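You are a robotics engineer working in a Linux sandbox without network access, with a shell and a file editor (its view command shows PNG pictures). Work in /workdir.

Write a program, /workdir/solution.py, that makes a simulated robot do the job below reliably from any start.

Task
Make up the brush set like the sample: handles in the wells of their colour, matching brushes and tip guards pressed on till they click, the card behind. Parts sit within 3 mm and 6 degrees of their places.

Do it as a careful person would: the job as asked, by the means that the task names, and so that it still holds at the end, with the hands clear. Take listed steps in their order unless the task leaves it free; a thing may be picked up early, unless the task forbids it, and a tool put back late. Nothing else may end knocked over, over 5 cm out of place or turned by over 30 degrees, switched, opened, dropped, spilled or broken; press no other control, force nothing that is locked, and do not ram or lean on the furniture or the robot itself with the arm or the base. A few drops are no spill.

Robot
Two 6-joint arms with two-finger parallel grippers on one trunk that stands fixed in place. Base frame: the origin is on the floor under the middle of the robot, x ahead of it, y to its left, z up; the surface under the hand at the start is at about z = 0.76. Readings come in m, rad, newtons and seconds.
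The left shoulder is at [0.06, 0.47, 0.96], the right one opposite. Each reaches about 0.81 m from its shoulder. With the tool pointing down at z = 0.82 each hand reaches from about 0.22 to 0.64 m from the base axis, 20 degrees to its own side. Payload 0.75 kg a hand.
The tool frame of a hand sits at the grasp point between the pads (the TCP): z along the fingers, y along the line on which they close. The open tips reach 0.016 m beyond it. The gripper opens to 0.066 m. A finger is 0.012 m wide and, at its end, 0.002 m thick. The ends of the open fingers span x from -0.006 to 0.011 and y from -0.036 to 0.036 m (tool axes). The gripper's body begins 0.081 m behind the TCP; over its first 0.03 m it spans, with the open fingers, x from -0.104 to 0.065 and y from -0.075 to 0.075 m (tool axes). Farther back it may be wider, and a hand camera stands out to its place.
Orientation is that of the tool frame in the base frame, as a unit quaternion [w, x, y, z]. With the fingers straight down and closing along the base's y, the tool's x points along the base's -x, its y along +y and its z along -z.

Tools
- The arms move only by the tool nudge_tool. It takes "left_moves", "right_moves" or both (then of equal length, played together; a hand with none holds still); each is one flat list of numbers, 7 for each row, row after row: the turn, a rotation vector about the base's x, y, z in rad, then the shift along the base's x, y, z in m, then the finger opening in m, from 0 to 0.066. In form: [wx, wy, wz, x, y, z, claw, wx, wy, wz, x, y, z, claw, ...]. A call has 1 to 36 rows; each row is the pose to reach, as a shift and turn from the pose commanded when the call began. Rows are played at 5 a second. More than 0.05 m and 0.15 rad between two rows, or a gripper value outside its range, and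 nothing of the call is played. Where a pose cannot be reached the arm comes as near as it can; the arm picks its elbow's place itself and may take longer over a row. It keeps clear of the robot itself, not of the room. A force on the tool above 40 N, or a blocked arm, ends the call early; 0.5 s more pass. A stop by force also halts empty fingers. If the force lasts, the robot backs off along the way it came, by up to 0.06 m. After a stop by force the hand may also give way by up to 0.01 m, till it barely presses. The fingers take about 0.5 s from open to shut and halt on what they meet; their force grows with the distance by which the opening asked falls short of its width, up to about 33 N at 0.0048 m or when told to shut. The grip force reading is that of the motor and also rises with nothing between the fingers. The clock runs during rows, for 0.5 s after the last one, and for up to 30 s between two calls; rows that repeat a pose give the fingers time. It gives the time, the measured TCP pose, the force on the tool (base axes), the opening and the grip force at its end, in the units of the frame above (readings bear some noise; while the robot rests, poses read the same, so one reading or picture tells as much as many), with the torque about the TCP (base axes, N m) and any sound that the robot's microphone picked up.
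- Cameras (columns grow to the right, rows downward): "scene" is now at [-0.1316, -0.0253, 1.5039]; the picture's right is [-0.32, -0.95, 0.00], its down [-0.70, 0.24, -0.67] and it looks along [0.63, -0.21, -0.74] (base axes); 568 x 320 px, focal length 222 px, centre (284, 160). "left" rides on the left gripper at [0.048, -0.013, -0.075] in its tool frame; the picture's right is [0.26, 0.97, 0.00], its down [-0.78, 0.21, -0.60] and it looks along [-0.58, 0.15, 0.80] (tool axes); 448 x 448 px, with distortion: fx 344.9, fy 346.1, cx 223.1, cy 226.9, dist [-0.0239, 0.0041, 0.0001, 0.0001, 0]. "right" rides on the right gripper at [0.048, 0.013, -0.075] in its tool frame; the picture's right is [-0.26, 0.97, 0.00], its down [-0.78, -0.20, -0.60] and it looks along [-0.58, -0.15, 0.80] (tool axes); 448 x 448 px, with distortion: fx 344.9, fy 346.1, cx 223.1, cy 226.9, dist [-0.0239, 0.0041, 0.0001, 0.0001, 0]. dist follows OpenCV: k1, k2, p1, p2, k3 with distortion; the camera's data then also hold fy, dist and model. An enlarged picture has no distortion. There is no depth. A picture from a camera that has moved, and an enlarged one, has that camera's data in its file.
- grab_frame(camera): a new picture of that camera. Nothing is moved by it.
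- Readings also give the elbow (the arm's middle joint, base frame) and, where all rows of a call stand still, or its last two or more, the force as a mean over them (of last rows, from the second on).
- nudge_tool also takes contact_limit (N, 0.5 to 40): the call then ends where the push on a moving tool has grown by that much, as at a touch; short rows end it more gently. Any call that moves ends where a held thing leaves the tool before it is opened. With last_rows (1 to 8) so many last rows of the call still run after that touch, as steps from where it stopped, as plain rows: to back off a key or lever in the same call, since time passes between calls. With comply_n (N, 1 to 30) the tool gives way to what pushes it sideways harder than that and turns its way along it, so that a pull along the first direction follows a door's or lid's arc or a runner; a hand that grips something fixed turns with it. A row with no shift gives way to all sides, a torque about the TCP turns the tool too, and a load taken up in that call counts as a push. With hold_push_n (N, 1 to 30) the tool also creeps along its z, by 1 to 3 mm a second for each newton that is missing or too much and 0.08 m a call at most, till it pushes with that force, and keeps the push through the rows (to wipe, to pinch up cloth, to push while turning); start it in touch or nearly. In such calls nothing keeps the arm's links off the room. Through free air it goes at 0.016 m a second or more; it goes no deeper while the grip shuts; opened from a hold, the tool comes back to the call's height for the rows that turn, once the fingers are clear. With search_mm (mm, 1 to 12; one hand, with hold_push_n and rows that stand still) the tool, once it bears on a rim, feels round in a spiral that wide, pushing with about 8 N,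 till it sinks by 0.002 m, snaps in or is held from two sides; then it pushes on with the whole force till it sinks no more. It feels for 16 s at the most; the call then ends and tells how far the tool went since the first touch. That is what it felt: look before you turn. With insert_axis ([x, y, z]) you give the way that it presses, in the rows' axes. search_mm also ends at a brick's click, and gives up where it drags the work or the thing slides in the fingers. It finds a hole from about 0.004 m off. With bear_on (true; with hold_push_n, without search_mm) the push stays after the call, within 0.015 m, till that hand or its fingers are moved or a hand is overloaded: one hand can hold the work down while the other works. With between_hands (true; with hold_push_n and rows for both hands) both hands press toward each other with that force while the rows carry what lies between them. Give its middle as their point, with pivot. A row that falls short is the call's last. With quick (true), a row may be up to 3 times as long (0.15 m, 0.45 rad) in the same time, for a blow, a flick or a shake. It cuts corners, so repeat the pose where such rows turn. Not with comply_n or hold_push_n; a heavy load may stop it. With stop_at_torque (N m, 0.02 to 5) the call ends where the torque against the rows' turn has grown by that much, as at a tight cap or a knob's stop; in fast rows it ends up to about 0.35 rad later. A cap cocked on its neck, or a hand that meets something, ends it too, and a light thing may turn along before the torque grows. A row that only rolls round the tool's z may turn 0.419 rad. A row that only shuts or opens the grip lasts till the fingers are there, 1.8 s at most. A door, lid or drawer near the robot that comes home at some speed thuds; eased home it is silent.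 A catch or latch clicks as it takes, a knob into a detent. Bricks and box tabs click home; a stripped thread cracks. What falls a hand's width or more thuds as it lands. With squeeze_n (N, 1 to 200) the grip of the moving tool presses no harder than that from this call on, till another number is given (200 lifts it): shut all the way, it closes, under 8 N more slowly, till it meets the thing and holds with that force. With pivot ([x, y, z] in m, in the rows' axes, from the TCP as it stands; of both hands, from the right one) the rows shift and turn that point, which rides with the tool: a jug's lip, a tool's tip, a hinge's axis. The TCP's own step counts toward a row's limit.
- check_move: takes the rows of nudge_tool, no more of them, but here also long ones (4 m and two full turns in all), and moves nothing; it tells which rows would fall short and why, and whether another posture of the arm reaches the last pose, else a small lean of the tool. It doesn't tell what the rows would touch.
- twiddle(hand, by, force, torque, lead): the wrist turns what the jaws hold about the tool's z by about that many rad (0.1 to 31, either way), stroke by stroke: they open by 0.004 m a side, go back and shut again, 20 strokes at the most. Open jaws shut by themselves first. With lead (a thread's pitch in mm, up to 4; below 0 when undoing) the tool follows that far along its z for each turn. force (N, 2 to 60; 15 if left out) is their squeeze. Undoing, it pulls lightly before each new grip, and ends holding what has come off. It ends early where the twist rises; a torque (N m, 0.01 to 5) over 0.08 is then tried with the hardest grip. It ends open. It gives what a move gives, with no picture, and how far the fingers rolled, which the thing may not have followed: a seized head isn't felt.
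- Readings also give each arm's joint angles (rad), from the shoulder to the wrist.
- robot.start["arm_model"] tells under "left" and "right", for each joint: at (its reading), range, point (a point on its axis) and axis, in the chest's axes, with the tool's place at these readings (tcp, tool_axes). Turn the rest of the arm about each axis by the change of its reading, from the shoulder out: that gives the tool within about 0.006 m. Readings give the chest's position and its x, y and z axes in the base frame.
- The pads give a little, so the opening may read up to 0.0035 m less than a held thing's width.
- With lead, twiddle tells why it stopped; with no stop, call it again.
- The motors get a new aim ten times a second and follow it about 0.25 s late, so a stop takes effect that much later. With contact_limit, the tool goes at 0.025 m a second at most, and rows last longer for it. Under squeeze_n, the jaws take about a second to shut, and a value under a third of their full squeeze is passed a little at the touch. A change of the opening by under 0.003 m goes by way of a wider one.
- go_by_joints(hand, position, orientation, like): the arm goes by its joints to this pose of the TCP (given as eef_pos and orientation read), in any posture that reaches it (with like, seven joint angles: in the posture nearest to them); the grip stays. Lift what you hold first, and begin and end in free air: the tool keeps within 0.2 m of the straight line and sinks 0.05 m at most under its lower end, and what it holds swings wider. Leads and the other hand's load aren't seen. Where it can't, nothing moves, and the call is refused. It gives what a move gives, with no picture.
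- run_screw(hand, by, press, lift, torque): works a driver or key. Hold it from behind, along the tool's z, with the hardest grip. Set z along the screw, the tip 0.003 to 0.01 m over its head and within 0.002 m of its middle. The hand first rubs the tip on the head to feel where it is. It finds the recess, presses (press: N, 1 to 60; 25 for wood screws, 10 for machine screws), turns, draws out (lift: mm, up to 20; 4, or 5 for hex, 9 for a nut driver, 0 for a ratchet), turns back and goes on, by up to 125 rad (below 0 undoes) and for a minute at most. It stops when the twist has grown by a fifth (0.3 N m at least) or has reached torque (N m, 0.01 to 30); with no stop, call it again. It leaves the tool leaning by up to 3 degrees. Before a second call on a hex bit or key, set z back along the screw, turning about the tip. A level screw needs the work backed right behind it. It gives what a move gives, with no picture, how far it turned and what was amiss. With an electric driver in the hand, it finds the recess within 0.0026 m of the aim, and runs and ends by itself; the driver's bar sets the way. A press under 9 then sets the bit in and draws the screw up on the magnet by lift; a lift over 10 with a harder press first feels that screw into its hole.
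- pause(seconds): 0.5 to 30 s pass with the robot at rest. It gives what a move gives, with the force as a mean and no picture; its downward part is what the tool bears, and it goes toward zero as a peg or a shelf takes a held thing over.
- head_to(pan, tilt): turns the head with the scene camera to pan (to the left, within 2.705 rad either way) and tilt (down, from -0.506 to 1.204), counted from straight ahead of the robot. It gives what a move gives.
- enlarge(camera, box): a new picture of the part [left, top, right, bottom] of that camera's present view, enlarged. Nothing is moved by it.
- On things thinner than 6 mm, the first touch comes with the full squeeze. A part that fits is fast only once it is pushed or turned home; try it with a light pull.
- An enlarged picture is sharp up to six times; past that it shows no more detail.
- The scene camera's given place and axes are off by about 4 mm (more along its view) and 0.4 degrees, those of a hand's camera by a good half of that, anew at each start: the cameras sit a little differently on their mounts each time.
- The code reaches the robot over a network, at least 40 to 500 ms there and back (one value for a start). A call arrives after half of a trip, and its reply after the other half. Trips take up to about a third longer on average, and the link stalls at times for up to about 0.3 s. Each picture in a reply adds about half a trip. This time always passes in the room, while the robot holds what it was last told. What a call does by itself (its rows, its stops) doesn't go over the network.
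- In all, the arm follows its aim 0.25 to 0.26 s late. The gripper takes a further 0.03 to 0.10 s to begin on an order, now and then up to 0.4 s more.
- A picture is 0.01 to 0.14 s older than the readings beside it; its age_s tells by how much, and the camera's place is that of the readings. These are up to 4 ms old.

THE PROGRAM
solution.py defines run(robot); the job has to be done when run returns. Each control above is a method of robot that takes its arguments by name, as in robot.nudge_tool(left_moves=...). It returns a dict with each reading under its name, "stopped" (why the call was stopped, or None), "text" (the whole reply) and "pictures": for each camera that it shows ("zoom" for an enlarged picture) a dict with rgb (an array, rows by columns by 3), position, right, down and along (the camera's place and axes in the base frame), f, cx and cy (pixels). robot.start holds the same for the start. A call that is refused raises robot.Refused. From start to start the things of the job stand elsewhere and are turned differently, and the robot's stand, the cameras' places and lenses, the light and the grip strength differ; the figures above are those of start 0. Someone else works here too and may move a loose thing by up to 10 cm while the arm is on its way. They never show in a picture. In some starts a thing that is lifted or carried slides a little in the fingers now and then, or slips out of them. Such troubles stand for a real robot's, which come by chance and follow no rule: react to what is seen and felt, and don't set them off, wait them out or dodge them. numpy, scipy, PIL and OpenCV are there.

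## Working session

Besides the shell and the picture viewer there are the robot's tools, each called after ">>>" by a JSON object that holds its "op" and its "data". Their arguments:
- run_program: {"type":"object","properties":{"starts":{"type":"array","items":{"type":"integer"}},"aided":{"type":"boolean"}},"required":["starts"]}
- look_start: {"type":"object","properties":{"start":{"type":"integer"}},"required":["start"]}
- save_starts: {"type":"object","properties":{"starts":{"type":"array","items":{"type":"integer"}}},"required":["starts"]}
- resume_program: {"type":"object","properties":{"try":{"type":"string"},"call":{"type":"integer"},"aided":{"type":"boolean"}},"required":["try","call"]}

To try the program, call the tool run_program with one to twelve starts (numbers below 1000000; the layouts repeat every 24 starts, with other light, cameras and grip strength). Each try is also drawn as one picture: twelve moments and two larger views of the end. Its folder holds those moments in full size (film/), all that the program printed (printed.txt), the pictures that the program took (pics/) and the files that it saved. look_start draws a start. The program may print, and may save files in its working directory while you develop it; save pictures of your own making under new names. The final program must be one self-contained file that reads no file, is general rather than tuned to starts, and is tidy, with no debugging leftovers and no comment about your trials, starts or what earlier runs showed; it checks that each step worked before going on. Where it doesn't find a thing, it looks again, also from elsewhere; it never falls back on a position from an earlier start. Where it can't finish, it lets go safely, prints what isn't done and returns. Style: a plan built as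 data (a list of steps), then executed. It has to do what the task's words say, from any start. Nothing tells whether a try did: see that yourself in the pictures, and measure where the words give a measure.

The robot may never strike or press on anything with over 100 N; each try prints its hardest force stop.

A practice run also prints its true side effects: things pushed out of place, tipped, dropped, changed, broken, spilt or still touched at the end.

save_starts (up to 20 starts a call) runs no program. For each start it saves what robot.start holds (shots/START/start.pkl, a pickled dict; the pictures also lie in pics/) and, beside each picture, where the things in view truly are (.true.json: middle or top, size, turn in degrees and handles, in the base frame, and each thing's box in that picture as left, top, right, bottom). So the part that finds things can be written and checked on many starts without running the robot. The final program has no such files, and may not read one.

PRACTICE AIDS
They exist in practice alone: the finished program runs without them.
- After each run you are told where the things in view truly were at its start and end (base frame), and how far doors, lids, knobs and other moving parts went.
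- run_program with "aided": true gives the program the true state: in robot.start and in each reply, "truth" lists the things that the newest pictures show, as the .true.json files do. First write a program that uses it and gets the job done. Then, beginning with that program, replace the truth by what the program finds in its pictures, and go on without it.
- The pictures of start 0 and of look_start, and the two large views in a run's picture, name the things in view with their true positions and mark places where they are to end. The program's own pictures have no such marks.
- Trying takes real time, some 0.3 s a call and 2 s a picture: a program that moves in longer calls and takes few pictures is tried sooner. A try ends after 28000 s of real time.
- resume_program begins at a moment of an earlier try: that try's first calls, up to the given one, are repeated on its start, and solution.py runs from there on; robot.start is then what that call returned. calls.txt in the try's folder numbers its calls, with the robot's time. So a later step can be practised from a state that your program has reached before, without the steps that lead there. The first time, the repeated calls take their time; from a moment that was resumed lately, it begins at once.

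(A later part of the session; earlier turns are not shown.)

```bash
cd /workdir; cat src/a_geometry.py src/b_arm.py src/f_room.py
```

```text
import copy
from collections import namedtuple

import numpy as np
import cv2
from scipy.optimize import least_squares
from scipy.spatial.transform import Rotation

MM = 0.001
DEG = np.pi / 180
UP = np.array([0.0, 0.0, 1.0])
UNITS = np.repeat([MM, DEG], 3)


class Setback(Exception):
    """A step did not work out and may be tried again."""


class Stopped(Setback):
    """An arm did not get to the end of its move."""


# ---------------------------------------------------------------- geometry

def norm(v):
    return float(np.linalg.norm(v))


def unit(v):
    return np.asarray(v, float) / max(norm(v), 1e-12)


def wrap(angle):
    return (angle + np.pi) % (2 * np.pi) - np.pi


def turn(vector):
    return cv2.Rodrigues(np.asarray(vector, float))[0]


def turn_of(matrix):
    return Rotation.from_matrix(matrix).as_rotvec()


def turn_between(a, b):
    """The shortest rotation vector that takes direction a to direction b."""
    axis = np.cross(a, b)
    return unit(axis) * np.arctan2(norm(axis), np.dot(a, b))


def about(axis, angle):
    """Rotation matrices about a coordinate axis, for an angle or an array of them."""
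    angle = np.asarray(angle, float)
    i, j = (axis + 1) % 3, (axis + 2) % 3
    out = np.zeros(angle.shape + (3, 3))
    out[..., axis, axis] = 1
    out[..., i, i] = out[..., j, j] = np.cos(angle)
    out[..., j, i] = np.sin(angle)
    out[..., i, j] = -np.sin(angle)
    return out


def frame(rotation=np.eye(3), place=(0, 0, 0)):
    out = np.eye(4)
    out[:3, :3], out[:3, 3] = rotation, place
    return out


def level(x, y, z, yaw=0.0):
    return frame(about(2, yaw), (x, y, z))


def yaw_of(pose):
    return float(np.arctan2(pose[1, 0], pose[0, 0]))


def inverse(pose):
    return frame(pose[:3, :3].T, -pose[:3, :3].T @ pose[:3, 3])


def carry(pose, points):
    return np.asarray(points, float) @ pose[:3, :3].T + pose[:3, 3]


def shifted(pose, by):
    return frame(pose[:3, :3], pose[:3, 3] + by)


def twisted(pose, twist):
    """The pose shifted by twist[:3] and turned about its own origin by twist[3:]."""
    return frame(turn(twist[3:]) @ pose[:3, :3], pose[:3, 3] + twist[:3])


def twist_to(pose, goal):
    return np.r_[goal[:3, 3] - pose[:3, 3], turn_of(goal[:3, :3] @ pose[:3, :3].T)]


def tool_axes(heading, tilt, flipped=False):
    """Fingers down, then swung by tilt to point toward heading; they close level."""
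    return (about(2, heading) @ about(1, -tilt) @ np.diag([-1.0, 1.0, -1.0])
            @ about(2, np.pi * flipped))


# ---------------------------------------------------------------- the arms

JOINTS = [0, 1, 3, 4, 5, 6]          # of the seven readings, the third is no joint
UPPER_ARM, ELBOW_BEND, FOREARM, HAND = 0.3059, 0.1974, 0.3, 0.1997
DEAD_BAND = np.array([5, 12, 6, 5, 7, 5]) * 1e-3     # rad that friction holds each joint
LAG = np.array([3.5, 12, 5.5, 4, 4.5, 3]) * 1e-3      # rad that it stops short of its aim
STIFFNESS = np.array([100, 265, 227, 20, 110, 10])    # N m for each rad that a joint is off its aim
FULL_OPEN = 0.066


class Arm:
    """Kinematics and driver of one arm. Poses are true ones: readings plus joint offsets."""

    def __init__(self, link, side):
        model = link.start["arm_model"][side]
        self.link, self.side = link, side
        self.sign = 1 if side == "right" else -1
        self.shoulder = np.add(model["point"][1], link.reply["chest position"])
        self.limits = np.array(model["range"])[JOINTS]
        self.offsets = np.zeros(6)
        self.mount_error = np.zeros(6)
        self.given_mount = inverse(self.read_pose) @ given_pose(link.start["pictures"][side])
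        self.opening = min(self.width, FULL_OPEN)
        self.held = self.taken_at = None      # (part, its pose in the tool frame), and a posture
        self.rest()
        self.commanded, self.synced = self.read_pose, False

    def reading(self, name):
        return self.link.reply[f"{self.side}_{name}"]

    @property
    def read_joints(self):
        return np.array(self.reading("joint angles"))[JOINTS]

    @property
    def read_pose(self):
        rotation = Rotation.from_quat(np.roll(self.reading("orientation"), -1))
        return frame(rotation.as_matrix(), self.reading("eef_pos"))

    @property
    def width(self):
        return self.reading("grip_width")

    @property
    def joints(self):
        return self.read_joints + self.offsets

    @property
    def pose(self):
        return self.correction(self.read_joints, self.offsets) @ self.read_pose

    @property
    def mount(self):
        return self.given_mount @ twisted(np.eye(4), self.mount_error)

    def correction(self, read_joints, offsets):
        return self.forward(read_joints + offsets) @ inverse(self.forward(read_joints))

    def chain(self, q):
        """Elbow, wrist and tool pose for joint angles, or for an array of them."""
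        q = np.asarray(q, float)
        swing = about(2, self.sign * q[..., 0])
        elbow = self.shoulder + (swing @ about(1, q[..., 1] + ELBOW_BEND))[..., 2] * UPPER_ARM
        fore = swing @ about(1, q[..., 1] + q[..., 2])
        wrist = elbow + fore[..., 2] * FOREARM
        tool = np.zeros(q.shape[:-1] + (4, 4))
        tool[..., :3, :3] = (fore @ about(2, self.sign * q[..., 3]) @ about(1, q[..., 4])
                             @ about(2, self.sign * q[..., 5]))
        tool[..., :3, 3] = wrist + tool[..., :3, 2] * HAND
        tool[..., 3, 3] = 1
        return elbow, wrist, tool

    def forward(self, q):
        return self.chain(q)[2]

    def postures(self, pose):
        """The joint angles, within their limits, that give a tool pose."""
        reach = pose[:3, 3] - pose[:3, 2] * HAND - self.shoulder
        span = norm(reach)
        if not 0.05 < span < UPPER_ARM + FOREARM - 2 * MM:
            return []
        swing = np.arctan2(reach[1], reach[0])
        at_shoulder = np.arccos((UPPER_ARM ** 2 + span ** 2 - FOREARM ** 2) / (2 * UPPER_ARM * span))
        at_elbow = np.arccos((UPPER_ARM ** 2 + FOREARM ** 2 - span ** 2) / (2 * UPPER_ARM * FOREARM))
        upper = np.arccos(reach[2] / span) - at_shoulder
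        fore = upper + np.pi - at_elbow
        m = (about(2, swing) @ about(1, fore)).T @ pose[:3, :3]
        out = []
        for s in (1, -1):
            q = np.array([self.sign * swing, upper - ELBOW_BEND, fore - upper + ELBOW_BEND,
                          self.sign * np.arctan2(s * m[1, 2], s * m[0, 2]),
                          s * np.arccos(np.clip(m[2, 2], -1, 1)),
                          self.sign * np.arctan2(s * m[2, 1], -s * m[2, 0])])
            if self.allows(q):
                out.append(q)
        return out

    def allows(self, q):
        read = q - self.offsets
        return np.all((read > self.limits[:, 0] + 0.06) & (read < self.limits[:, 1] - 0.06))

    def posture_near(self, pose, near):
        found = self.postures(pose)
        return min(found, key=lambda q: norm(q - near)) if found else None

    def line(self, q, goal, step=0.01):
        """Postures along the straight way from posture q to a tool pose, or None."""
        start = self.forward(q)
        twist = twist_to(start, goal)
        count = int(max(norm(twist[:3]) / step, norm(twist[3:]) / 0.08)) + 1
        out = []
        for i in range(1, count + 1):
            following = self.posture_near(twisted(start, twist * i / count), q)
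            if following is None or np.abs(following - q).max() > 0.4:
                return None
            out.append(following)
            q = following
        return out

    def jacobian(self, q):
        poses = self.forward(q + np.vstack([np.zeros(6), np.eye(6) * 1e-5]))
        return np.array([twist_to(poses[0], pose) for pose in poses[1:]]).T / 1e-5

    def aim_for(self, q):
        """The pose to command so that the arm, for all its sag and friction, rests in posture q."""
        elbow, wrist, _ = self.chain(q)
        sag = np.zeros(6)
        sag[1] = 0.043 * norm((wrist - self.shoulder)[:2])
        sag[2] = 0.022 * norm((wrist - elbow)[:2])
        return self.forward(q - self.offsets - sag + LAG * self.sense + self.trim + self.push)

    def play(self, postures, pushes=None, **options):
        """Plays postures as rows, with further rows between them where steps are too long."""
        aims = [self.commanded]
        for i, q in enumerate(postures):
            self.sense = np.clip(self.sense + 4 * (q - self.target) / DEAD_BAND, -1, 1)
            self.target, self.push = q, self.push if pushes is None else pushes[i]
            twist = twist_to(aims[-1], self.aim_for(q))
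            count = int(max(norm(twist[:3]) / 0.048, norm(twist[3:]) / 0.145)) + 1
            aims += [twisted(aims[-1], twist * k / count) for k in range(1, count + 1)]
        for first in range(1, len(aims), 36):
            rows = []
            for aim in aims[first:first + 36]:
                twist = twist_to(self.commanded, aim)
                rows += [*twist[3:], *twist[:3], self.opening]
            reply = self.link.call("nudge_tool", **{f"{self.side}_moves": [float(x) for x in rows]},
                                   **options)
            self.commanded = aim
            why = reply["stopped"] or ("out of reach" if "out of reach" in reply["text"] else None)
            if why:
                self.lose_aim()
                raise Stopped(f"the {self.side} arm was stopped: {why}")

    def rest(self):
        """Takes the posture that the arm is in for the one that it should be in."""
        self.target, (self.trim, self.sense, self.push) = self.joints, np.zeros((3, 6))

    def lose_aim(self):
        """After a move that ended early, guesses the commanded pose from where the arm is."""
        self.rest()
        self.commanded, self.synced = self.aim_for(self.target), False

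    def follow(self, way, speed=1.0, **options):
        """Moves through a list of postures, easing in and out; speed 1 is the fastest."""
        way = np.vstack([self.target, way])
        way = np.vstack([np.linspace(a, b, 4, endpoint=False) for a, b in zip(way, way[1:])] + [way[-1]])
        poses = self.forward(way)
        steps = np.abs([twist_to(a, b) for a, b in zip(poses, poses[1:])])
        effort = np.max([np.linalg.norm(steps[:, :3], axis=1) / 0.04,
                         np.linalg.norm(steps[:, 3:], axis=1) / 0.12,
                         np.abs(np.diff(way, axis=0)).max(1) / 0.13], 0) / speed
        done = np.r_[0, np.cumsum(effort + 1e-9)]
        count = int(done[-1]) + 2
        pace = np.minimum(1, np.minimum(np.arange(1, count + 1), np.arange(count, 0, -1)) / 2)
        marks = np.cumsum(pace) / pace.sum() * done[-1]
        self.play(np.array([np.interp(marks, done, joint) for joint in way.T]).T, **options)

    def glide(self, pose, speed=0.4, **options):
        way = self.line(self.target, pose)
        if way is None:
            raise Setback(f"the {self.side} arm cannot go straight there")
        self.follow(way, speed, **options)

    def settle(self, pose, back=UP, tolerance=0.6 * MM, tries=5):
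        """Comes to a pose from one side, with a better aim each time, till it rests there.

        Every joint arrives the way that it turns when the tool goes on from there, so that
        friction holds it back by the same amount each time and in the move that follows.
        """
        q = self.posture_near(pose, self.target)
        if q is None:
            raise Setback(f"out of the {self.side} arm's reach")
        jacobian = self.jacobian(q)
        lead = np.linalg.solve(jacobian, np.r_[back * 0.007, 0, 0, 0])
        lead = np.where(lead < 0, -1, 1) * np.maximum(np.abs(lead), 1.4 * DEAD_BAND)
        if norm(self.forward(self.target)[:3, 3] - pose[:3, 3]) > 0.025:
            self.glide(self.forward(q + lead), 0.6)
        for attempt in range(tries):
            self.play([q + lead * share for share in (1, 1, 0.6, 0.25, 0, 0)])
            miss = twist_to(self.pose, pose)
            self.link.trace("settle", self.side, attempt, -miss[:3] / MM, (self.joints - q) * 1e3, self.trim * 1e3, np.sign(lead))
            if norm(miss[:3] - 0.7 * back * (miss[:3] @ back)) < tolerance:
                break
            self.trim = self.trim + np.linalg.solve(jacobian, miss) * max(0.3, 0.6 / (attempt + 1))

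    def press(self, force, point):
        """Presses straight down at a point with so many newtons, by aiming beyond the posture."""
        load = np.array([0, 0, -force])
        lever = point - self.forward(self.target)[:3, 3]
        push = self.jacobian(self.target).T @ np.r_[load, np.cross(lever, load)] / STIFFNESS
        steps = int(abs(push[1] - self.push[1]) / 0.009) + 1
        pushes = [*np.linspace(self.push, push, steps + 1)[1:], push]
        self.play([self.target] * len(pushes), pushes)

    def grip(self, opening, **options):
        self.opening = float(np.clip(opening, 0, FULL_OPEN))
        self.play([self.target] * 3, **options)

    def jump(self, q):
        """Goes to a posture by the joints; this also makes the commanded pose known."""
        self.rest()
        aim = self.aim_for(q)
        self.link.call("go_by_joints", hand=self.side, position=aim[:3, 3].tolist(),
                       orientation=np.roll(Rotation.from_matrix(aim[:3, :3]).as_quat(), 1).tolist(),
                       like=np.insert(q - self.offsets, 2, 0.0).tolist())
        self.commanded, self.target, self.synced = aim, q, True


class Link:
    """The robot, with its newest readings."""

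    def __init__(self, robot):
        self.robot, self.start, self.reply = robot, robot.start, robot.start
        self.clicks = 0

    def trace(self, *what):
        pass

    def call(self, name, **arguments):
        try:
            reply = getattr(self.robot, name)(**arguments)
        except self.robot.Refused as refusal:
            raise Setback(f"{name} was refused: {refusal}") from None
        if "left_eef_pos" in reply:
            self.reply = reply
        self.clicks += any(f"heard: {sound}" in reply["text"] for sound in ("snap", "click"))
        return reply


# ---------------------------------------------------------------- keeping clear

def hand_spheres(opening):
    """Spheres (x, y, z, radius) that fill the hand and the wrist, in the tool frame."""
    out = []
    for z in np.linspace(14.5, -72, 13):
        radius = min(1 + (16 - z) / 6, 12)
        half = min(5.5 + (16 - z) * 0.355, 29.5 if z > -60 else 20) - radius
        out += [(PAD_MIDDLE / MM + across * half, side * (opening / MM / 2 + radius), z, radius)
                for across in (-1, 0, 1) for side in (-1, 1)]
    out += [(x, y, -91, 13) for x in (-9, 9) for y in range(-65, 66, 13)]
    out += [(54, y, -87, 14) for y in (-12, 12)] + [(32, 0, -90, 12), (-45, 0, -128, 18)]
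    out += [(x, y, z, 20) for x, z in ((-92, -114), (-73, -124)) for y in (-8, 8)]
    out += [(-12, 0, -120, 30), (0, 0, -160, 36), (0, 0, -200, 38)]
    return np.array(out) * MM


def finger_bodies(tool, width):
    """Corners of what a hand's camera sees of the two fingers."""
    corners = np.array([(x, width / MM / 2 + y, z) for z, xs, ys in
                        ((16, (-3, 8), (0, 2)), (-52, (-28, 31), (3, 24))) for x in xs for y in ys]) * MM
    return [carry(tool, corners * (1, side, 1)) for side in (-1, 1)]


def hand_bodies(tool):
    """Corners of the parts of a hand behind its fingers."""
    boxes = (((-20, 20), (-78, 78), (-104, -78)), ((-112, -30), (-28, 28), (-146, -94)),
             ((20, 68), (-26, 26), (-102, -73)), ((-40, 36), (-38, 38), (-240, -100)))
    return [carry(tool, np.array([(x, y, z) for x in xs for y in ys for z in zs]) * MM) for xs, ys, zs in boxes]


def box(pose, low, high):
    low, high = np.array(low, float), np.array(high, float)
    return pose @ level(*(low + high) / 2), (high - low) / 2, 0.0


def rod(start, end, radius):
    axes = turn(turn_between(UP, end - start))
    return frame(axes, (start + end) / 2), (0, 0, norm(end - start) / 2), radius


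def gaps(solids, centres, radii):
    """For each set of spheres, the least distance to solids (pose, half sizes, rounding)."""
    least = np.full(len(centres), 1.0)
    for pose, half, rounding in solids:
        beyond = np.abs((centres - pose[:3, 3]) @ pose[:3, :3]) - half
        level_gap = np.hypot(np.maximum(beyond[..., 0], 0), np.maximum(beyond[..., 1], 0)) - rounding
        gap = np.hypot(np.maximum(level_gap, 0), np.maximum(beyond[..., 2], 0))
        inside = np.minimum(np.maximum(beyond[..., 2], beyond[..., :2].max(-1) - rounding), 0)
        least = np.minimum(least, (gap + inside - radii).min(-1))
    return least


def clearance(arm, postures, solids, opening, load=None):
    """The gap between the solids and an arm, with the spheres that it carries, in each posture."""
    elbow, wrist, tool = arm.chain(np.atleast_2d(postures))
    spheres = hand_spheres(opening) if load is None else np.vstack([hand_spheres(opening), load])
    centres = spheres[:, :3] @ tool[:, :3, :3].transpose(0, 2, 1) + tool[:, None, :3, 3]
    forearm = wrist[:, None] + (elbow - wrist)[:, None] * np.linspace(0.15, 0.9, 6)[:, None]
    return gaps(solids, np.concatenate([centres, forearm], 1), np.r_[spheres[:, 3], [0.036] * 6])


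def strain(arm, q):
    """How awkward a posture is: stretched, folded, near a joint's end or with a straight wrist."""
    reach = arm.chain(q)[1] - arm.shoulder
    read = q - arm.offsets
    to_end = np.minimum(read - arm.limits[:, 0], arm.limits[:, 1] - read).min()
    return (max(0, (norm(reach) - 0.55) / 0.03) ** 2 + max(0, (0.17 - norm(reach[:2])) / 0.04) ** 2
            + max(0, (0.6 - abs(q[4])) / 0.25) ** 2 + max(0, (0.25 - to_end) / 0.15) ** 2
            + 0.1 * q[3] ** 2 + 0.05 * q[5] ** 2)


def stances(arm, tools, solids, opening, back, rise):
    """Rates tool poses at which to take or leave a thing.

    The hand has to get there from back along its fingers and from straight above. Returns
    (cost, index of the pose, posture) for those that will do, the best first.
    """
    found = []
    for index, tool in enumerate(tools):
        for q in arm.postures(tool):
            way = [q] + [arm.posture_near(shifted(tool, by * share), q)
                         for by in (-tool[:3, 2] * back, UP * rise) for share in (0.5, 1)]
            if all(p is not None and np.abs(p - q).max() < 1.0 and abs(p[4]) > 0.25 for p in way):
                found.append((index, way))
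    if not found:
        return []
    ways = np.vstack([way for _, way in found])
    flat = [pose[2, 3] + half[2] < STAND_TOP + MM and pose[2, 2] > 0.9 for pose, half, _ in solids]
    below, beside = (clearance(arm, ways, [s for s, f in zip(solids, flat) if f == wanted], opening)
                     .reshape(-1, 5).min(1) for wanted in (True, False))
    out = [(max(strain(arm, q) for q in way) + max(0, (0.022 - gap) / 0.008) ** 2, index, way[0])
           for (index, way), low, gap in zip(found, below, beside) if low > 0 and gap > 3 * MM]
    return sorted(out, key=lambda stance: stance[0])


def route(arm, start, goal, solids, opening, load, margin=0.018):
    """Postures that lead clear of the solids from start to goal, by as low a way as will do."""
    ends = arm.forward(np.array([start, goal]))[:, :3, 3]
    at_ends = clearance(arm, [start, goal], solids, opening, load) - 1.5 * MM
    checked = {}

    def clear(a, b):
        key = frozenset((a.tobytes(), b.tobytes()))
        if key not in checked:
            way = np.linspace(a, b, int(np.abs(b - a).max() / 0.025) + 2)
            away = np.linalg.norm(arm.forward(way)[:, None, :3, 3] - ends, axis=-1)
            need = np.minimum(margin, (at_ends + 0.2 * np.maximum(away - 0.01, 0)).min(1))
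            checked[key] = all(np.all(clearance(arm, way[k::5], solids, opening, load) >= need[k::5])
                               for k in (2, 0, 4, 1, 3) if k < len(way))
        return checked[key]

    def escapes(q):
        tool, out = arm.forward(q), [[q]]
        inward = unit((arm.shoulder - tool[:3, 3]) * [1, 1, 0])
        for way in (UP, unit(UP - tool[:3, 2]), unit(2 * UP + inward), unit(2 * UP - inward)):
            chain = [q]
            for length in (0.03, 0.06, 0.1, 0.15, 0.21, 0.28):
                following = arm.posture_near(shifted(tool, way * length), chain[-1])
                if following is None:
                    break
                chain = chain + [following]
                out.append(chain)
        return out

    def length(way):
        return (np.abs(np.diff(way, axis=0)) * [3, 3, 3, 1, 1, 1]).max(1).sum()

    outs, ins = ([way for way in escapes(q) if all(map(clear, way, way[1:]))] for q in (start, goal))
    ways = [out + into[::-1] for out in outs for into in ins]
    high = np.array([(start[0] + goal[0]) / 2, -0.3, 1.6, 0, 0.9, 0])
    ways += [out + [high] + into[::-1] for out in outs[::2] for into in ins[::2]]
    for way in sorted(ways, key=length):
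        if all(map(clear, way, way[1:])):
            return way[1:]
    dice = np.random.default_rng(0)
    for grown, other in [(outs, ins), (ins, outs)] * 150:
        way = grown[dice.integers(len(grown))]
        q = way[-1] + (high - way[-1]) * dice.uniform(0, 0.3) + dice.normal(0, (0.15, 0.12, 0.12, 0.4, 0.4, 0.4))
        if arm.allows(q) and strain(arm, np.r_[q[:4], 1, 0]) < 4 and clear(way[-1], q):
            grown.append(way + [q])
            for rest in sorted(other, key=lambda rest: length([q, rest[-1]]))[:2]:
                if clear(q, rest[-1]):
                    whole = grown[-1] + rest[::-1]
                    return (whole if grown is outs else whole[::-1])[1:]
    return None
```

```bash
cd /workdir; cat src/c_vision.py src/d_stand.py src/e_parts.py
```

```text
# ---------------------------------------------------------------- pictures

COLOURS = ("red", "yellow", "green", "blue")


def given_pose(data):
    left, _, right = np.linalg.svd(np.array([data["right"], data["down"], data["along"]], float).T)
    return frame(left @ right, data["position"])


def vividness(rgb, colour):
    """How strongly pixels show a colour; above 1 they have it for sure."""
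    r, g, b = np.moveaxis(np.asarray(rgb, np.float32), -1, 0)
    if colour == "red":
        return np.minimum((r - g) / (0.4 * r + 4), (r - b) / (0.42 * r + 4)) * (g - b < 0.27 * (r - b))
    if colour == "yellow":
        return (g - b) / (0.46 * g + 5) * ((g > 0.57 * r) & (g < 1.05 * r))
    if colour == "green":
        return np.minimum(g - r, g - b) / (0.2 * g + 4)
    if colour == "blue":
        return np.minimum((b - r) / (0.28 * b + 4), (b - g) / (0.17 * b + 3))
    return np.minimum((b - r) / (0.2 * b + 4), (g - r) / (0.15 * g + 1))      # the card's dark blue band


class Picture:
    def __init__(self, data, pose):
        self.rgb = np.ascontiguousarray(data["rgb"], np.uint8)
        self.values = self.rgb.astype(np.float32)
        self.size = np.array(self.rgb.shape[1::-1])
        self.given, self.pose = given_pose(data), pose
        self.focal = np.array([data["f"], data.get("fy", data["f"])], float)
        self.centre = np.array([data["cx"], data["cy"]], float)
        self.dist = np.array(data.get("dist", np.zeros(2)), float)
        self.masks = {}
        self.covered = np.zeros(self.rgb.shape[:2], np.uint8)

    def project(self, points):
        local = carry(inverse(self.pose), points)
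        flat = local[..., :2] / np.maximum(local[..., 2:], 0.01)
        r2 = np.minimum((flat ** 2).sum(-1, keepdims=True), 1.5)
        return flat * (1 + self.dist[0] * r2 + self.dist[1] * r2 ** 2) * self.focal + self.centre

    def rays(self, pixels):
        flat = bent = (np.asarray(pixels, float) - self.centre) / self.focal
        for _ in range(3):
            r2 = (flat ** 2).sum(-1, keepdims=True)
            flat = bent / (1 + self.dist[0] * r2 + self.dist[1] * r2 ** 2)
        return np.concatenate([flat, np.ones_like(r2)], -1) @ self.pose[:3, :3].T

    def at_height(self, pixels, z):
        rays, eye = self.rays(pixels), self.pose[:3, 3]
        return eye + rays * (z - eye[2]) / np.minimum(rays[..., 2:], -1e-3)

    def shows(self, pixels, border=2):
        inside = np.clip(pixels, border, self.size - 1 - border)
        return np.all(inside == pixels, -1) & (self.covered[tuple(inside.astype(int).T[::-1])] == 0)

    def behind(self, bodies):
        """The picture with convex bodies, each a set of points, marked as covering it."""
        out = copy.copy(self)
        out.covered = self.covered.copy()
        for points in bodies:
            pixels = np.clip(self.project(points), -5000, 5000).astype(np.int32)
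            if carry(inverse(self.pose), points)[:, 2].min() > 0:
                cv2.fillConvexPoly(out.covered, cv2.convexHull(pixels), 1)
        return out

    def sample(self, pixels):
        pixels = pixels.astype(np.float32)
        return cv2.remap(self.values, pixels[..., 0], pixels[..., 1], cv2.INTER_LINEAR,
                         borderMode=cv2.BORDER_REPLICATE)

    def mask(self, colour):
        if colour not in self.masks:
            self.masks[colour] = vividness(cv2.GaussianBlur(self.values, (0, 0), 0.6), colour) > 1
        return self.masks[colour]

    def scale(self, point):
        """Pixels to a metre at a point."""
        return self.focal[0] / max((point - self.pose[:3, 3]) @ self.pose[:3, 2], 0.02)

    def edges(self, pixels, normals, colour, reach, gloss):
        """How far along each outward normal the colour ends, and where it was found to.

        A shiny rim may hide the colour for the last gloss pixels. With no colour, any edge will do.
        """
        steps = np.arange(-2 * int(reach + gloss + 3), 2 * int(reach + 3) + 1) / 2
        profile = self.sample(pixels[:, None] + normals[:, None] * steps[:, None])
        slope = np.linalg.norm(np.roll(profile, -1, 1) - np.roll(profile, 1, 1), axis=-1)
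        score = slope * (np.abs(steps) <= reach)
        if colour:
            vivid = vividness(profile, colour)
            coloured = vivid > np.clip(0.7 * np.percentile(vivid, 90, axis=1, keepdims=True), 0.6, 1)
            score *= np.any([np.roll(coloured, k, 1) for k in range(4, 5 + int(2 * gloss))], 0)
            score *= ~np.roll(coloured, -4, 1)
        else:
            score = np.minimum(score, 30 + 0.05 * score) * (slope >= np.maximum(np.roll(slope, 1, 1), np.roll(slope, -1, 1)))
            slope = np.minimum(slope, 30 + 0.05 * slope)
        best = (score / (1 + (steps / reach) ** 2)).argmax(1)
        rows = np.arange(len(best))[:, None]
        around = np.clip(best[:, None] + np.arange(-3, 4), 0, len(steps) - 1)
        peak = score[rows[:, 0], best]
        weights = np.maximum(slope[rows, around] - 0.4 * peak[:, None], 0) + 1e-9
        return (weights * steps[around]).sum(1) / weights.sum(1), peak > 8


def circle(radius, centre, count=48):
    angles = np.arange(count) * 2 * np.pi / count
    return np.c_[np.cos(angles), np.sin(angles), 0 * angles] * radius + centre


def fit_edges(pic, pose, spread, borders, first_reach=2.5 * MM):
    """Fits a pose to colour edges.

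    spread is the covariance of the pose's twist; borders(pic, pose) lists (colour, points,
    next points), each pair a short piece of edge with the colour on its right in the picture.
    Returns the pose, the picture's information about it and the share of the edges that fit.
    """
    prior, start = np.linalg.inv(spread), pose
    information, share = np.zeros((6, 6)), 0.0
    scale = pic.scale(pose[:3, 3])
    for least, span in ((4, first_reach), (3, 1.2 * MM), (2, 0.6 * MM), (2, 0.5 * MM)):
        reach = max(least, span * scale)
        points, normals, targets, count = [], [], [], 0
        for colour, here, there in borders(pic, pose):
            pixels = pic.project(carry(pose, here))
            along = pic.project(carry(pose, there)) - pixels
            normal = along[:, ::-1] * [1, -1] / (np.linalg.norm(along, axis=1, keepdims=True) + 1e-9)
            pixels, here = pixels + along / 2, (here + there) / 2
            seen = pic.shows(pixels, 4)
            if seen.any():
                offset, found = pic.edges(pixels[seen], normal[seen], colour, reach, 0.7 * MM * scale)
                points.append(here[seen][found])
                normals.append(normal[seen][found])
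                targets.append((pixels[seen] + normal[seen] * offset[:, None])[found])
                count += int(seen.sum())
        if sum(map(len, points)) < 10:
            return start, np.zeros((6, 6)), 0.0
        points, normals, targets = np.vstack(points), np.vstack(normals), np.vstack(targets)
        noise = max(0.35, reach / 5)
        swell, unsure = 0.0, 0.3 + 0.06 * MM * scale       # blur and gloss shift all edges alike
        for _ in range(4):
            world = carry(pose, points)
            pixels = pic.project(world)
            miss = ((targets - pixels) * normals).sum(1)
            push = np.stack([((pic.project(world + d) - pixels) * normals).sum(1) / 1e-5
                             for d in np.eye(3) * 1e-5], 1)
            rows = np.c_[push, np.cross(world - pose[:3, 3], push)]
            weights = 1 / (1 + ((miss - swell) / (1.5 * noise)) ** 2) ** 2 / (4 * noise ** 2)
            total, alike = weights.sum() + unsure ** -2, weights @ rows
            swell = weights @ miss / total
            information = rows.T @ (rows * weights[:, None]) - np.outer(alike, alike) / total
            pull = rows.T @ (weights * (miss - swell)) + prior @ twist_to(pose, start)
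            pose = twisted(pose, np.linalg.solve(information + prior, pull))
        share = float((np.abs(miss) < max(0.9, 0.3 * MM * scale)).sum() / count)
    return pose, information, share


def likely_shifts(pic, pose, spread, point, most):
    """A grid of the shifts in the picture that a point of an unsure pose may have.

    Also returns how unlikely each is, and the matrix that turns a shift into the pose's twist.
    """
    push = (pic.project(point + np.eye(3) * 1e-5) - pic.project(point)).T / 1e-5
    push = push @ np.c_[np.eye(3), -np.cross(np.eye(3), point - pose[:3, 3])]
    seen = push @ spread @ push.T + 4 * np.eye(2)
    span = np.minimum(3.5 * np.sqrt(np.diag(seen)), most).astype(int)
    shifts = np.stack(np.meshgrid(*(np.arange(-s, s + 1) for s in span)), -1)
    return shifts, (shifts @ np.linalg.inv(seen) * shifts).sum(-1), spread @ push.T @ np.linalg.inv(seen)


def line_up(pic, pose, spread, colour, outlines, hiding=()):
    """Shifts a pose till its outlines in the picture cover the likeliest patch of its colour.

    The bodies in hiding lie in front of it and shift with it.
    """
    points, pixels = (np.vstack(v) for v in zip(*outlines))
    middle = carry(pose, points.mean(0))
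    shifts, costs, twists = likely_shifts(pic, pose, spread, middle, 250)
    band = int(max(2, 2.5 * MM * pic.scale(middle)))
    corner = np.floor(pixels.min(0)).astype(int) - band
    if np.ptp(pixels, axis=0).max() > 2 * pic.size.max():
        return pose
    shape = np.zeros(np.ceil(pixels.max(0) - corner).astype(int)[::-1] + band + 1, np.uint8)
    for _, outline in outlines:
        cv2.fillConvexPoly(shape, np.round(outline - corner).astype(np.int32), 1)
    template = 2.0 * shape - cv2.dilate(shape, np.ones((2 * band + 1,) * 2))
    for body in hiding:
        cv2.fillConvexPoly(template, cv2.convexHull((pic.project(body) - corner).astype(np.int32)), 0)
    span = shifts[-1, -1]
    votes = ((pic.mask(colour) - 0.35) * (pic.covered == 0)).astype(np.float32)
    window = cv2.warpAffine(votes, np.c_[np.eye(2), span - corner],
                            tuple(int(v) for v in np.array(shape.shape[::-1]) + 2 * span))
    match = cv2.matchTemplate(window, template.astype(np.float32), cv2.TM_CCORR) / shape.sum()
    return twisted(pose, twists @ shifts.reshape(-1, 2)[(match - 0.015 * costs).argmax()])


def snap_to_edges(pic, poses, spread, borders):
    """Of some poses, each free to shift across the picture, the one whose borders lie on edges best."""
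    blurred, best = cv2.GaussianBlur(pic.values, (0, 0), 1.0), (-np.inf, poses[0])
    slopes = np.stack([cv2.Sobel(blurred, cv2.CV_32F, *order) / 8 for order in ((1, 0), (0, 1))], -1)
    for rank, pose in enumerate(poses):
        (_, here, there), = borders(pic, pose)
        pixels = pic.project(carry(pose, here))
        normals = (pic.project(carry(pose, there)) - pixels)[:, ::-1] * [1, -1]
        shown = pic.shows(pixels, 4)
        if shown.sum() > 20:
            pixels, normals = pixels[shown], normals[shown] / np.linalg.norm(normals[shown], axis=1)[:, None]
            shifts, costs, twists = likely_shifts(pic, pose, spread, carry(pose, here.mean(0)), 25)
            shifts, costs = shifts.reshape(-1, 2), costs.ravel()
            at = np.clip(np.round(pixels + shifts[:, None]).astype(int), 0, pic.size - 1)
            across = np.linalg.norm((slopes[at[..., 1], at[..., 0]] * normals[:, None]).sum(-1), axis=-1)
            match = np.minimum(across / 8, 1).mean(1) - 0.01 * costs - 0.002 * rank
            if match.max() > best[0]:
                best = match.max(), twisted(pose, twists @ shifts[match.argmax()])
    return best[1]


def spread_of(shift, turns):
    return np.diag(np.r_[np.ones(3) * shift, np.ones(3) * turns] ** 2)


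# ---------------------------------------------------------------- the stand

TABLE, BOARD = 0.76, 0.769
STAND_TOP = TABLE + 0.036
WELLS = {colour: np.array([(i - 1.5) * 0.048, 0.0, 0.0]) for i, colour in enumerate(COLOURS)}
WELL_DEPTH, SLOT_DEPTH = 0.028, 0.021
SLOT_Y, LEDGE = 0.032, 0.007          # the slot lies in a ledge below the top, against the step
RING_OUTER, RING_INNER = 0.0175, 0.0107


def ring_borders(empty=COLOURS):
    def borders(pic, pose):
        out = []
        for colour in COLOURS:
            outer = circle(RING_OUTER * 1.002, WELLS[colour])[::-1]
            out.append((colour, outer, np.roll(outer, -1, 0)))
            if colour in empty:
                hole = circle(RING_INNER * 1.002, WELLS[colour])
                out.append((colour, hole, np.roll(hole, -1, 0)))
        return out
    return borders


def ring_centres(pic, colour):
    """Middles of the closed rings of a colour, taken to lie at the height of the stand."""
    contours, tree = cv2.findContours(pic.mask(colour).astype(np.uint8), cv2.RETR_CCOMP,
                                      cv2.CHAIN_APPROX_NONE)
    out = []
    for i, contour in enumerate(contours):
        if tree[0, i, 3] >= 0 and len(contour) >= 8:
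            rim = pic.at_height(contour[:, 0], STAND_TOP)
            radii = np.linalg.norm(rim - rim.mean(0), axis=1)
            if 0.008 < radii.mean() < 0.015 and radii.std() < 0.25 * radii.mean():
                out.append(rim.mean(0))
    return out


def find_empty_stand(pic):
    """Pose of the stand from its open rings, with the picture's information, or None."""
    rings = [(colour, centre) for colour in COLOURS for centre in ring_centres(pic, colour)]
    best = []
    for i, (first, a) in enumerate(rings):
        for second, b in rings[i + 1:]:
            gap = WELLS[second][0] - WELLS[first][0]
            if gap > 0 and 0.8 < norm(b - a) / gap < 1.25:
                row = [(colour, c) for colour, c in rings
                       if norm(a + (b - a) * (WELLS[colour][0] - WELLS[first][0]) / gap - c) < 0.008]
                best = max(best, row, key=len)
    if len(best) < 2:
        return None
    local, seen = np.array([WELLS[colour] for colour, _ in best]), np.array([c for _, c in best])
    along = seen[-1] - seen[0]
    pose = level(0, 0, 0, np.arctan2(along[1], along[0]))
    pose[:3, 3] = (seen - carry(pose, local)).mean(0)
    pixels, loose = pic.project(seen), np.repeat([0.03, 4 * DEG], 3)
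    pose = twisted(pose, least_squares(
        lambda x: np.r_[(pic.project(carry(twisted(pose, x), local)) - pixels).ravel(), x / loose],
        np.zeros(6), x_scale=loose).x)
    pose, information, share = fit_edges(pic, pose, np.diag(loose ** 2), ring_borders())
    return (pose, information) if share > 0.4 else None


def calibrate(arms, sightings):
    """Joint offsets, camera mount errors and the stand's pose from sightings of the stand.

    A sighting is (camera, joint readings, the camera's given pose, the stand's pose in the
    camera's frame, the whitening matrix of that pose's twist).
    Returns the errors by camera, the stand's pose and the worst misfit.
    """
    hand_spread = np.r_[np.array([2, 1, 1, 3, 3, 4]) * DEG, [2.5 * MM] * 3, [0.25 * DEG] * 3]
    spread = np.r_[hand_spread, hand_spread, 4 * MM, 4 * MM, 8 * MM, [0.4 * DEG] * 3]
    first = sightings[0][2] @ sightings[0][3]

    def stand_of(x):
        return level(first[0, 3] + x[30], first[1, 3] + x[31], STAND_TOP, yaw_of(first) + x[32])

    def errors_of(x):
        return {"left": x[:12], "right": x[12:24], "scene": x[24:30]}

    def misfits(x):
        out = []
        for camera, joints, given, seen, whiten in sightings:
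            own = errors_of(x)[camera]
            eye = given @ twisted(np.eye(4), own[-6:])
            if camera != "scene":
                eye = arms[camera].correction(joints, own[:6]) @ eye
            out.append(whiten @ twist_to(seen, inverse(eye) @ stand_of(x)))
        return np.array(out)

    x = least_squares(lambda x: np.r_[misfits(x).ravel(), x[:30] / spread], np.zeros(33),
                      x_scale=0.01, method="lm").x
    return errors_of(x), stand_of(x), float(np.linalg.norm(misfits(x), axis=1).max())


def sighting(camera, joints, pic, pose, information):
    to_camera = np.kron(np.eye(2), pic.pose[:3, :3].T)
    spread = np.linalg.inv(information + np.eye(6)) + spread_of(0.4 * MM, 0.15 * DEG)
    whiten = np.linalg.cholesky(np.linalg.inv(to_camera @ spread @ to_camera.T)).T
    return camera, joints, pic.given, inverse(pic.pose) @ pose, whiten


# ---------------------------------------------------------------- the parts

# Coloured pieces of each kind as outlines of (height, radius), in mm from the lower end.
OUTLINES = {
    "handle": [[(0, 8.2), (1.8, 10.04), (79, 10.04), (80, 9)]],
    "brush": [[(14, 6.97), (30, 6.97), (32, 5)], [(0, 2.4), (1.5, 3.88), (14, 3.88)]],
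    "guard": [[(0, 5.3), (0.8, 6.06), (12.8, 6.06), (16, 2.8)]],
}
STEM = OUTLINES["handle"] + [[(80, 6.97), (96, 6.97), (98, 5)]]          # a handle with its brush on
BRISTLE_RADIUS = {"red": 7, "yellow": 10.5, "green": 14.5, "blue": 18}
PAD_MIDDLE = 2.5 * MM


class Part:
    """A handle, brush or guard: round about its z, with the origin at its lower end."""

    def __init__(self, kind, colour, outlines=None):
        self.kind, self.colour, self.name = kind, colour, f"{colour} {kind}"
        self.pose = self.spread = None
        self.fitted = False
        self.sunk = 0.0          # how much of its lower end a socket hides
        self.doubtful = False    # whether it needs a close look before it is taken
        self.troubles = 0
        self.not_at = []         # places where a close look did not find it
        self.outlines = [np.array(outline) * MM for outline in outlines or OUTLINES[kind]]
        self.radius = self.outlines[0][:, 1].max()
        self.drums = [(o[0, 0], o[-1, 0], o[:, 1].max()) for o in self.outlines]
        if kind == "brush":
            self.drums += [(0.032, 0.134, 1.5 * MM), (0.06, 0.127, BRISTLE_RADIUS[colour] * MM)]

    def middle(self, pose):
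        return carry(pose, UP * sum(self.drums[0][:2]) / 2)

    def solids(self, pose):
        return [(pose @ level(0, 0, (low + high) / 2), (0, 0, (high - low) / 2), radius)
                for low, high, radius in self.drums]

    def spheres(self):
        return np.array([(0, 0, z, radius) for low, high, radius in self.drums
                         for z in np.linspace(low + radius / 2, high - radius / 2,
                                              int((high - low) / 0.012) + 2)])

    def bodies(self, pose):
        """What of the part stands out of its socket, as sets of points."""
        return [carry(pose, np.vstack([circle(radius + MM, (0, 0, z), 12) for z in (max(low, self.sunk), high)]))
                for low, high, radius in self.drums if high > self.sunk]

    def surround(self, pose, margin):
        """Points around the coloured pieces, to frame a picture."""
        return np.vstack([carry(pose, circle(r + margin, (0, 0, z + dz), 8))
                          for outline in self.outlines for z, r in outline for dz in (-margin, margin)])

    def hulls(self, pic, pose, above=0.0):
        """For each coloured piece, the points of its border in a picture, going clockwise."""
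        out = []
        for outline in self.outlines:
            if outline[-1, 0] > above:
                points = np.vstack([circle(r, (0, 0, max(z, above))) for z, r in outline])
                pixels = pic.project(carry(pose, points)).astype(np.float32)
                order = cv2.convexHull(pixels, returnPoints=False)[:, 0]
                out.append((points[order], pixels[order]))
        return out

    def borders(self, above=0.0):
        def borders(pic, pose):
            hulls, out = self.hulls(pic, pose, above), []
            for points, pixels in hulls:
                lengths = np.linalg.norm(np.roll(pixels, -1, 0) - pixels, axis=1)
                done = np.r_[0, np.cumsum(lengths)]
                marks = np.linspace(0, done[-1], int(np.clip(done[-1] / 3, 24, 160)))
                path = np.array([np.interp(marks, done, np.r_[c, c[0]]) for c in points.T]).T
                keep = path[:-1, 2] > (above + 0.5 * MM if above else -1)
                for other in (other for _, other in hulls if other is not pixels):
                    keep &= [cv2.pointPolygonTest(other, (float(u), float(v)), True) < -2
                             for u, v in pic.project(carry(pose, path[:-1]))]
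                out.append((self.colour, path[:-1][keep], path[1:][keep]))
            return out
        return borders


class Card:
    """The card: x along its lower edge from the middle, z up, and its print toward -y."""

    kind, colour, name, radius = "card", None, "card", 1.5 * MM
    LOW, HIGH, BAND = (-0.085, -0.0015, 0), (0.085, 0.0015, 0.115), 0.0815

    def __init__(self):
        self.pose = self.spread = None
        self.fitted, self.sunk, self.troubles = False, 0.014, 0

    def corners(self, above=0.0):
        return np.array([(x, y, z) for x in (self.LOW[0], self.HIGH[0]) for y in (self.LOW[1], self.HIGH[1])
                         for z in (above, self.HIGH[2])])

    def solids(self, pose):
        return [box(pose, self.LOW, self.HIGH)]

    def spheres(self):
        return np.array([(x, 0, z, 3 * MM) for x in np.linspace(-0.083, 0.083, 13)
                         for z in np.linspace(0.002, 0.113, 7)])

    def bodies(self, pose):
        return [carry(pose, self.corners(self.sunk))]

    def surround(self, pose, margin):
        return carry(pose, self.corners() + np.sign(self.corners() - (0, 0, 0.05)) * margin)

    def borders(self, sides=True):
        """Its outline in a picture, or just its top, and the lower edge of the band where that shows."""
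        def borders(pic, pose):
            corners = self.corners(self.sunk)
            order = cv2.convexHull(pic.project(carry(pose, corners)).astype(np.float32), returnPoints=False)[:, 0]
            lines = [(a, b) for a, b in zip(corners[order], corners[np.roll(order, -1)])
                     if norm(b - a) > 0.01 and (max if sides else min)(a[2], b[2]) > self.BAND]
            if carry(inverse(pose), pic.pose[:3, 3])[1] < 0:
                lines.append([np.array([x, self.LOW[1], self.BAND]) for x in (self.LOW[0], self.HIGH[0])])
            paths = [np.linspace(a, b, int(norm(b - a) / 0.003)) for a, b in lines]
            return [(None, np.vstack([p[:-1] for p in paths]), np.vstack([p[1:] for p in paths]))]
        return borders
```

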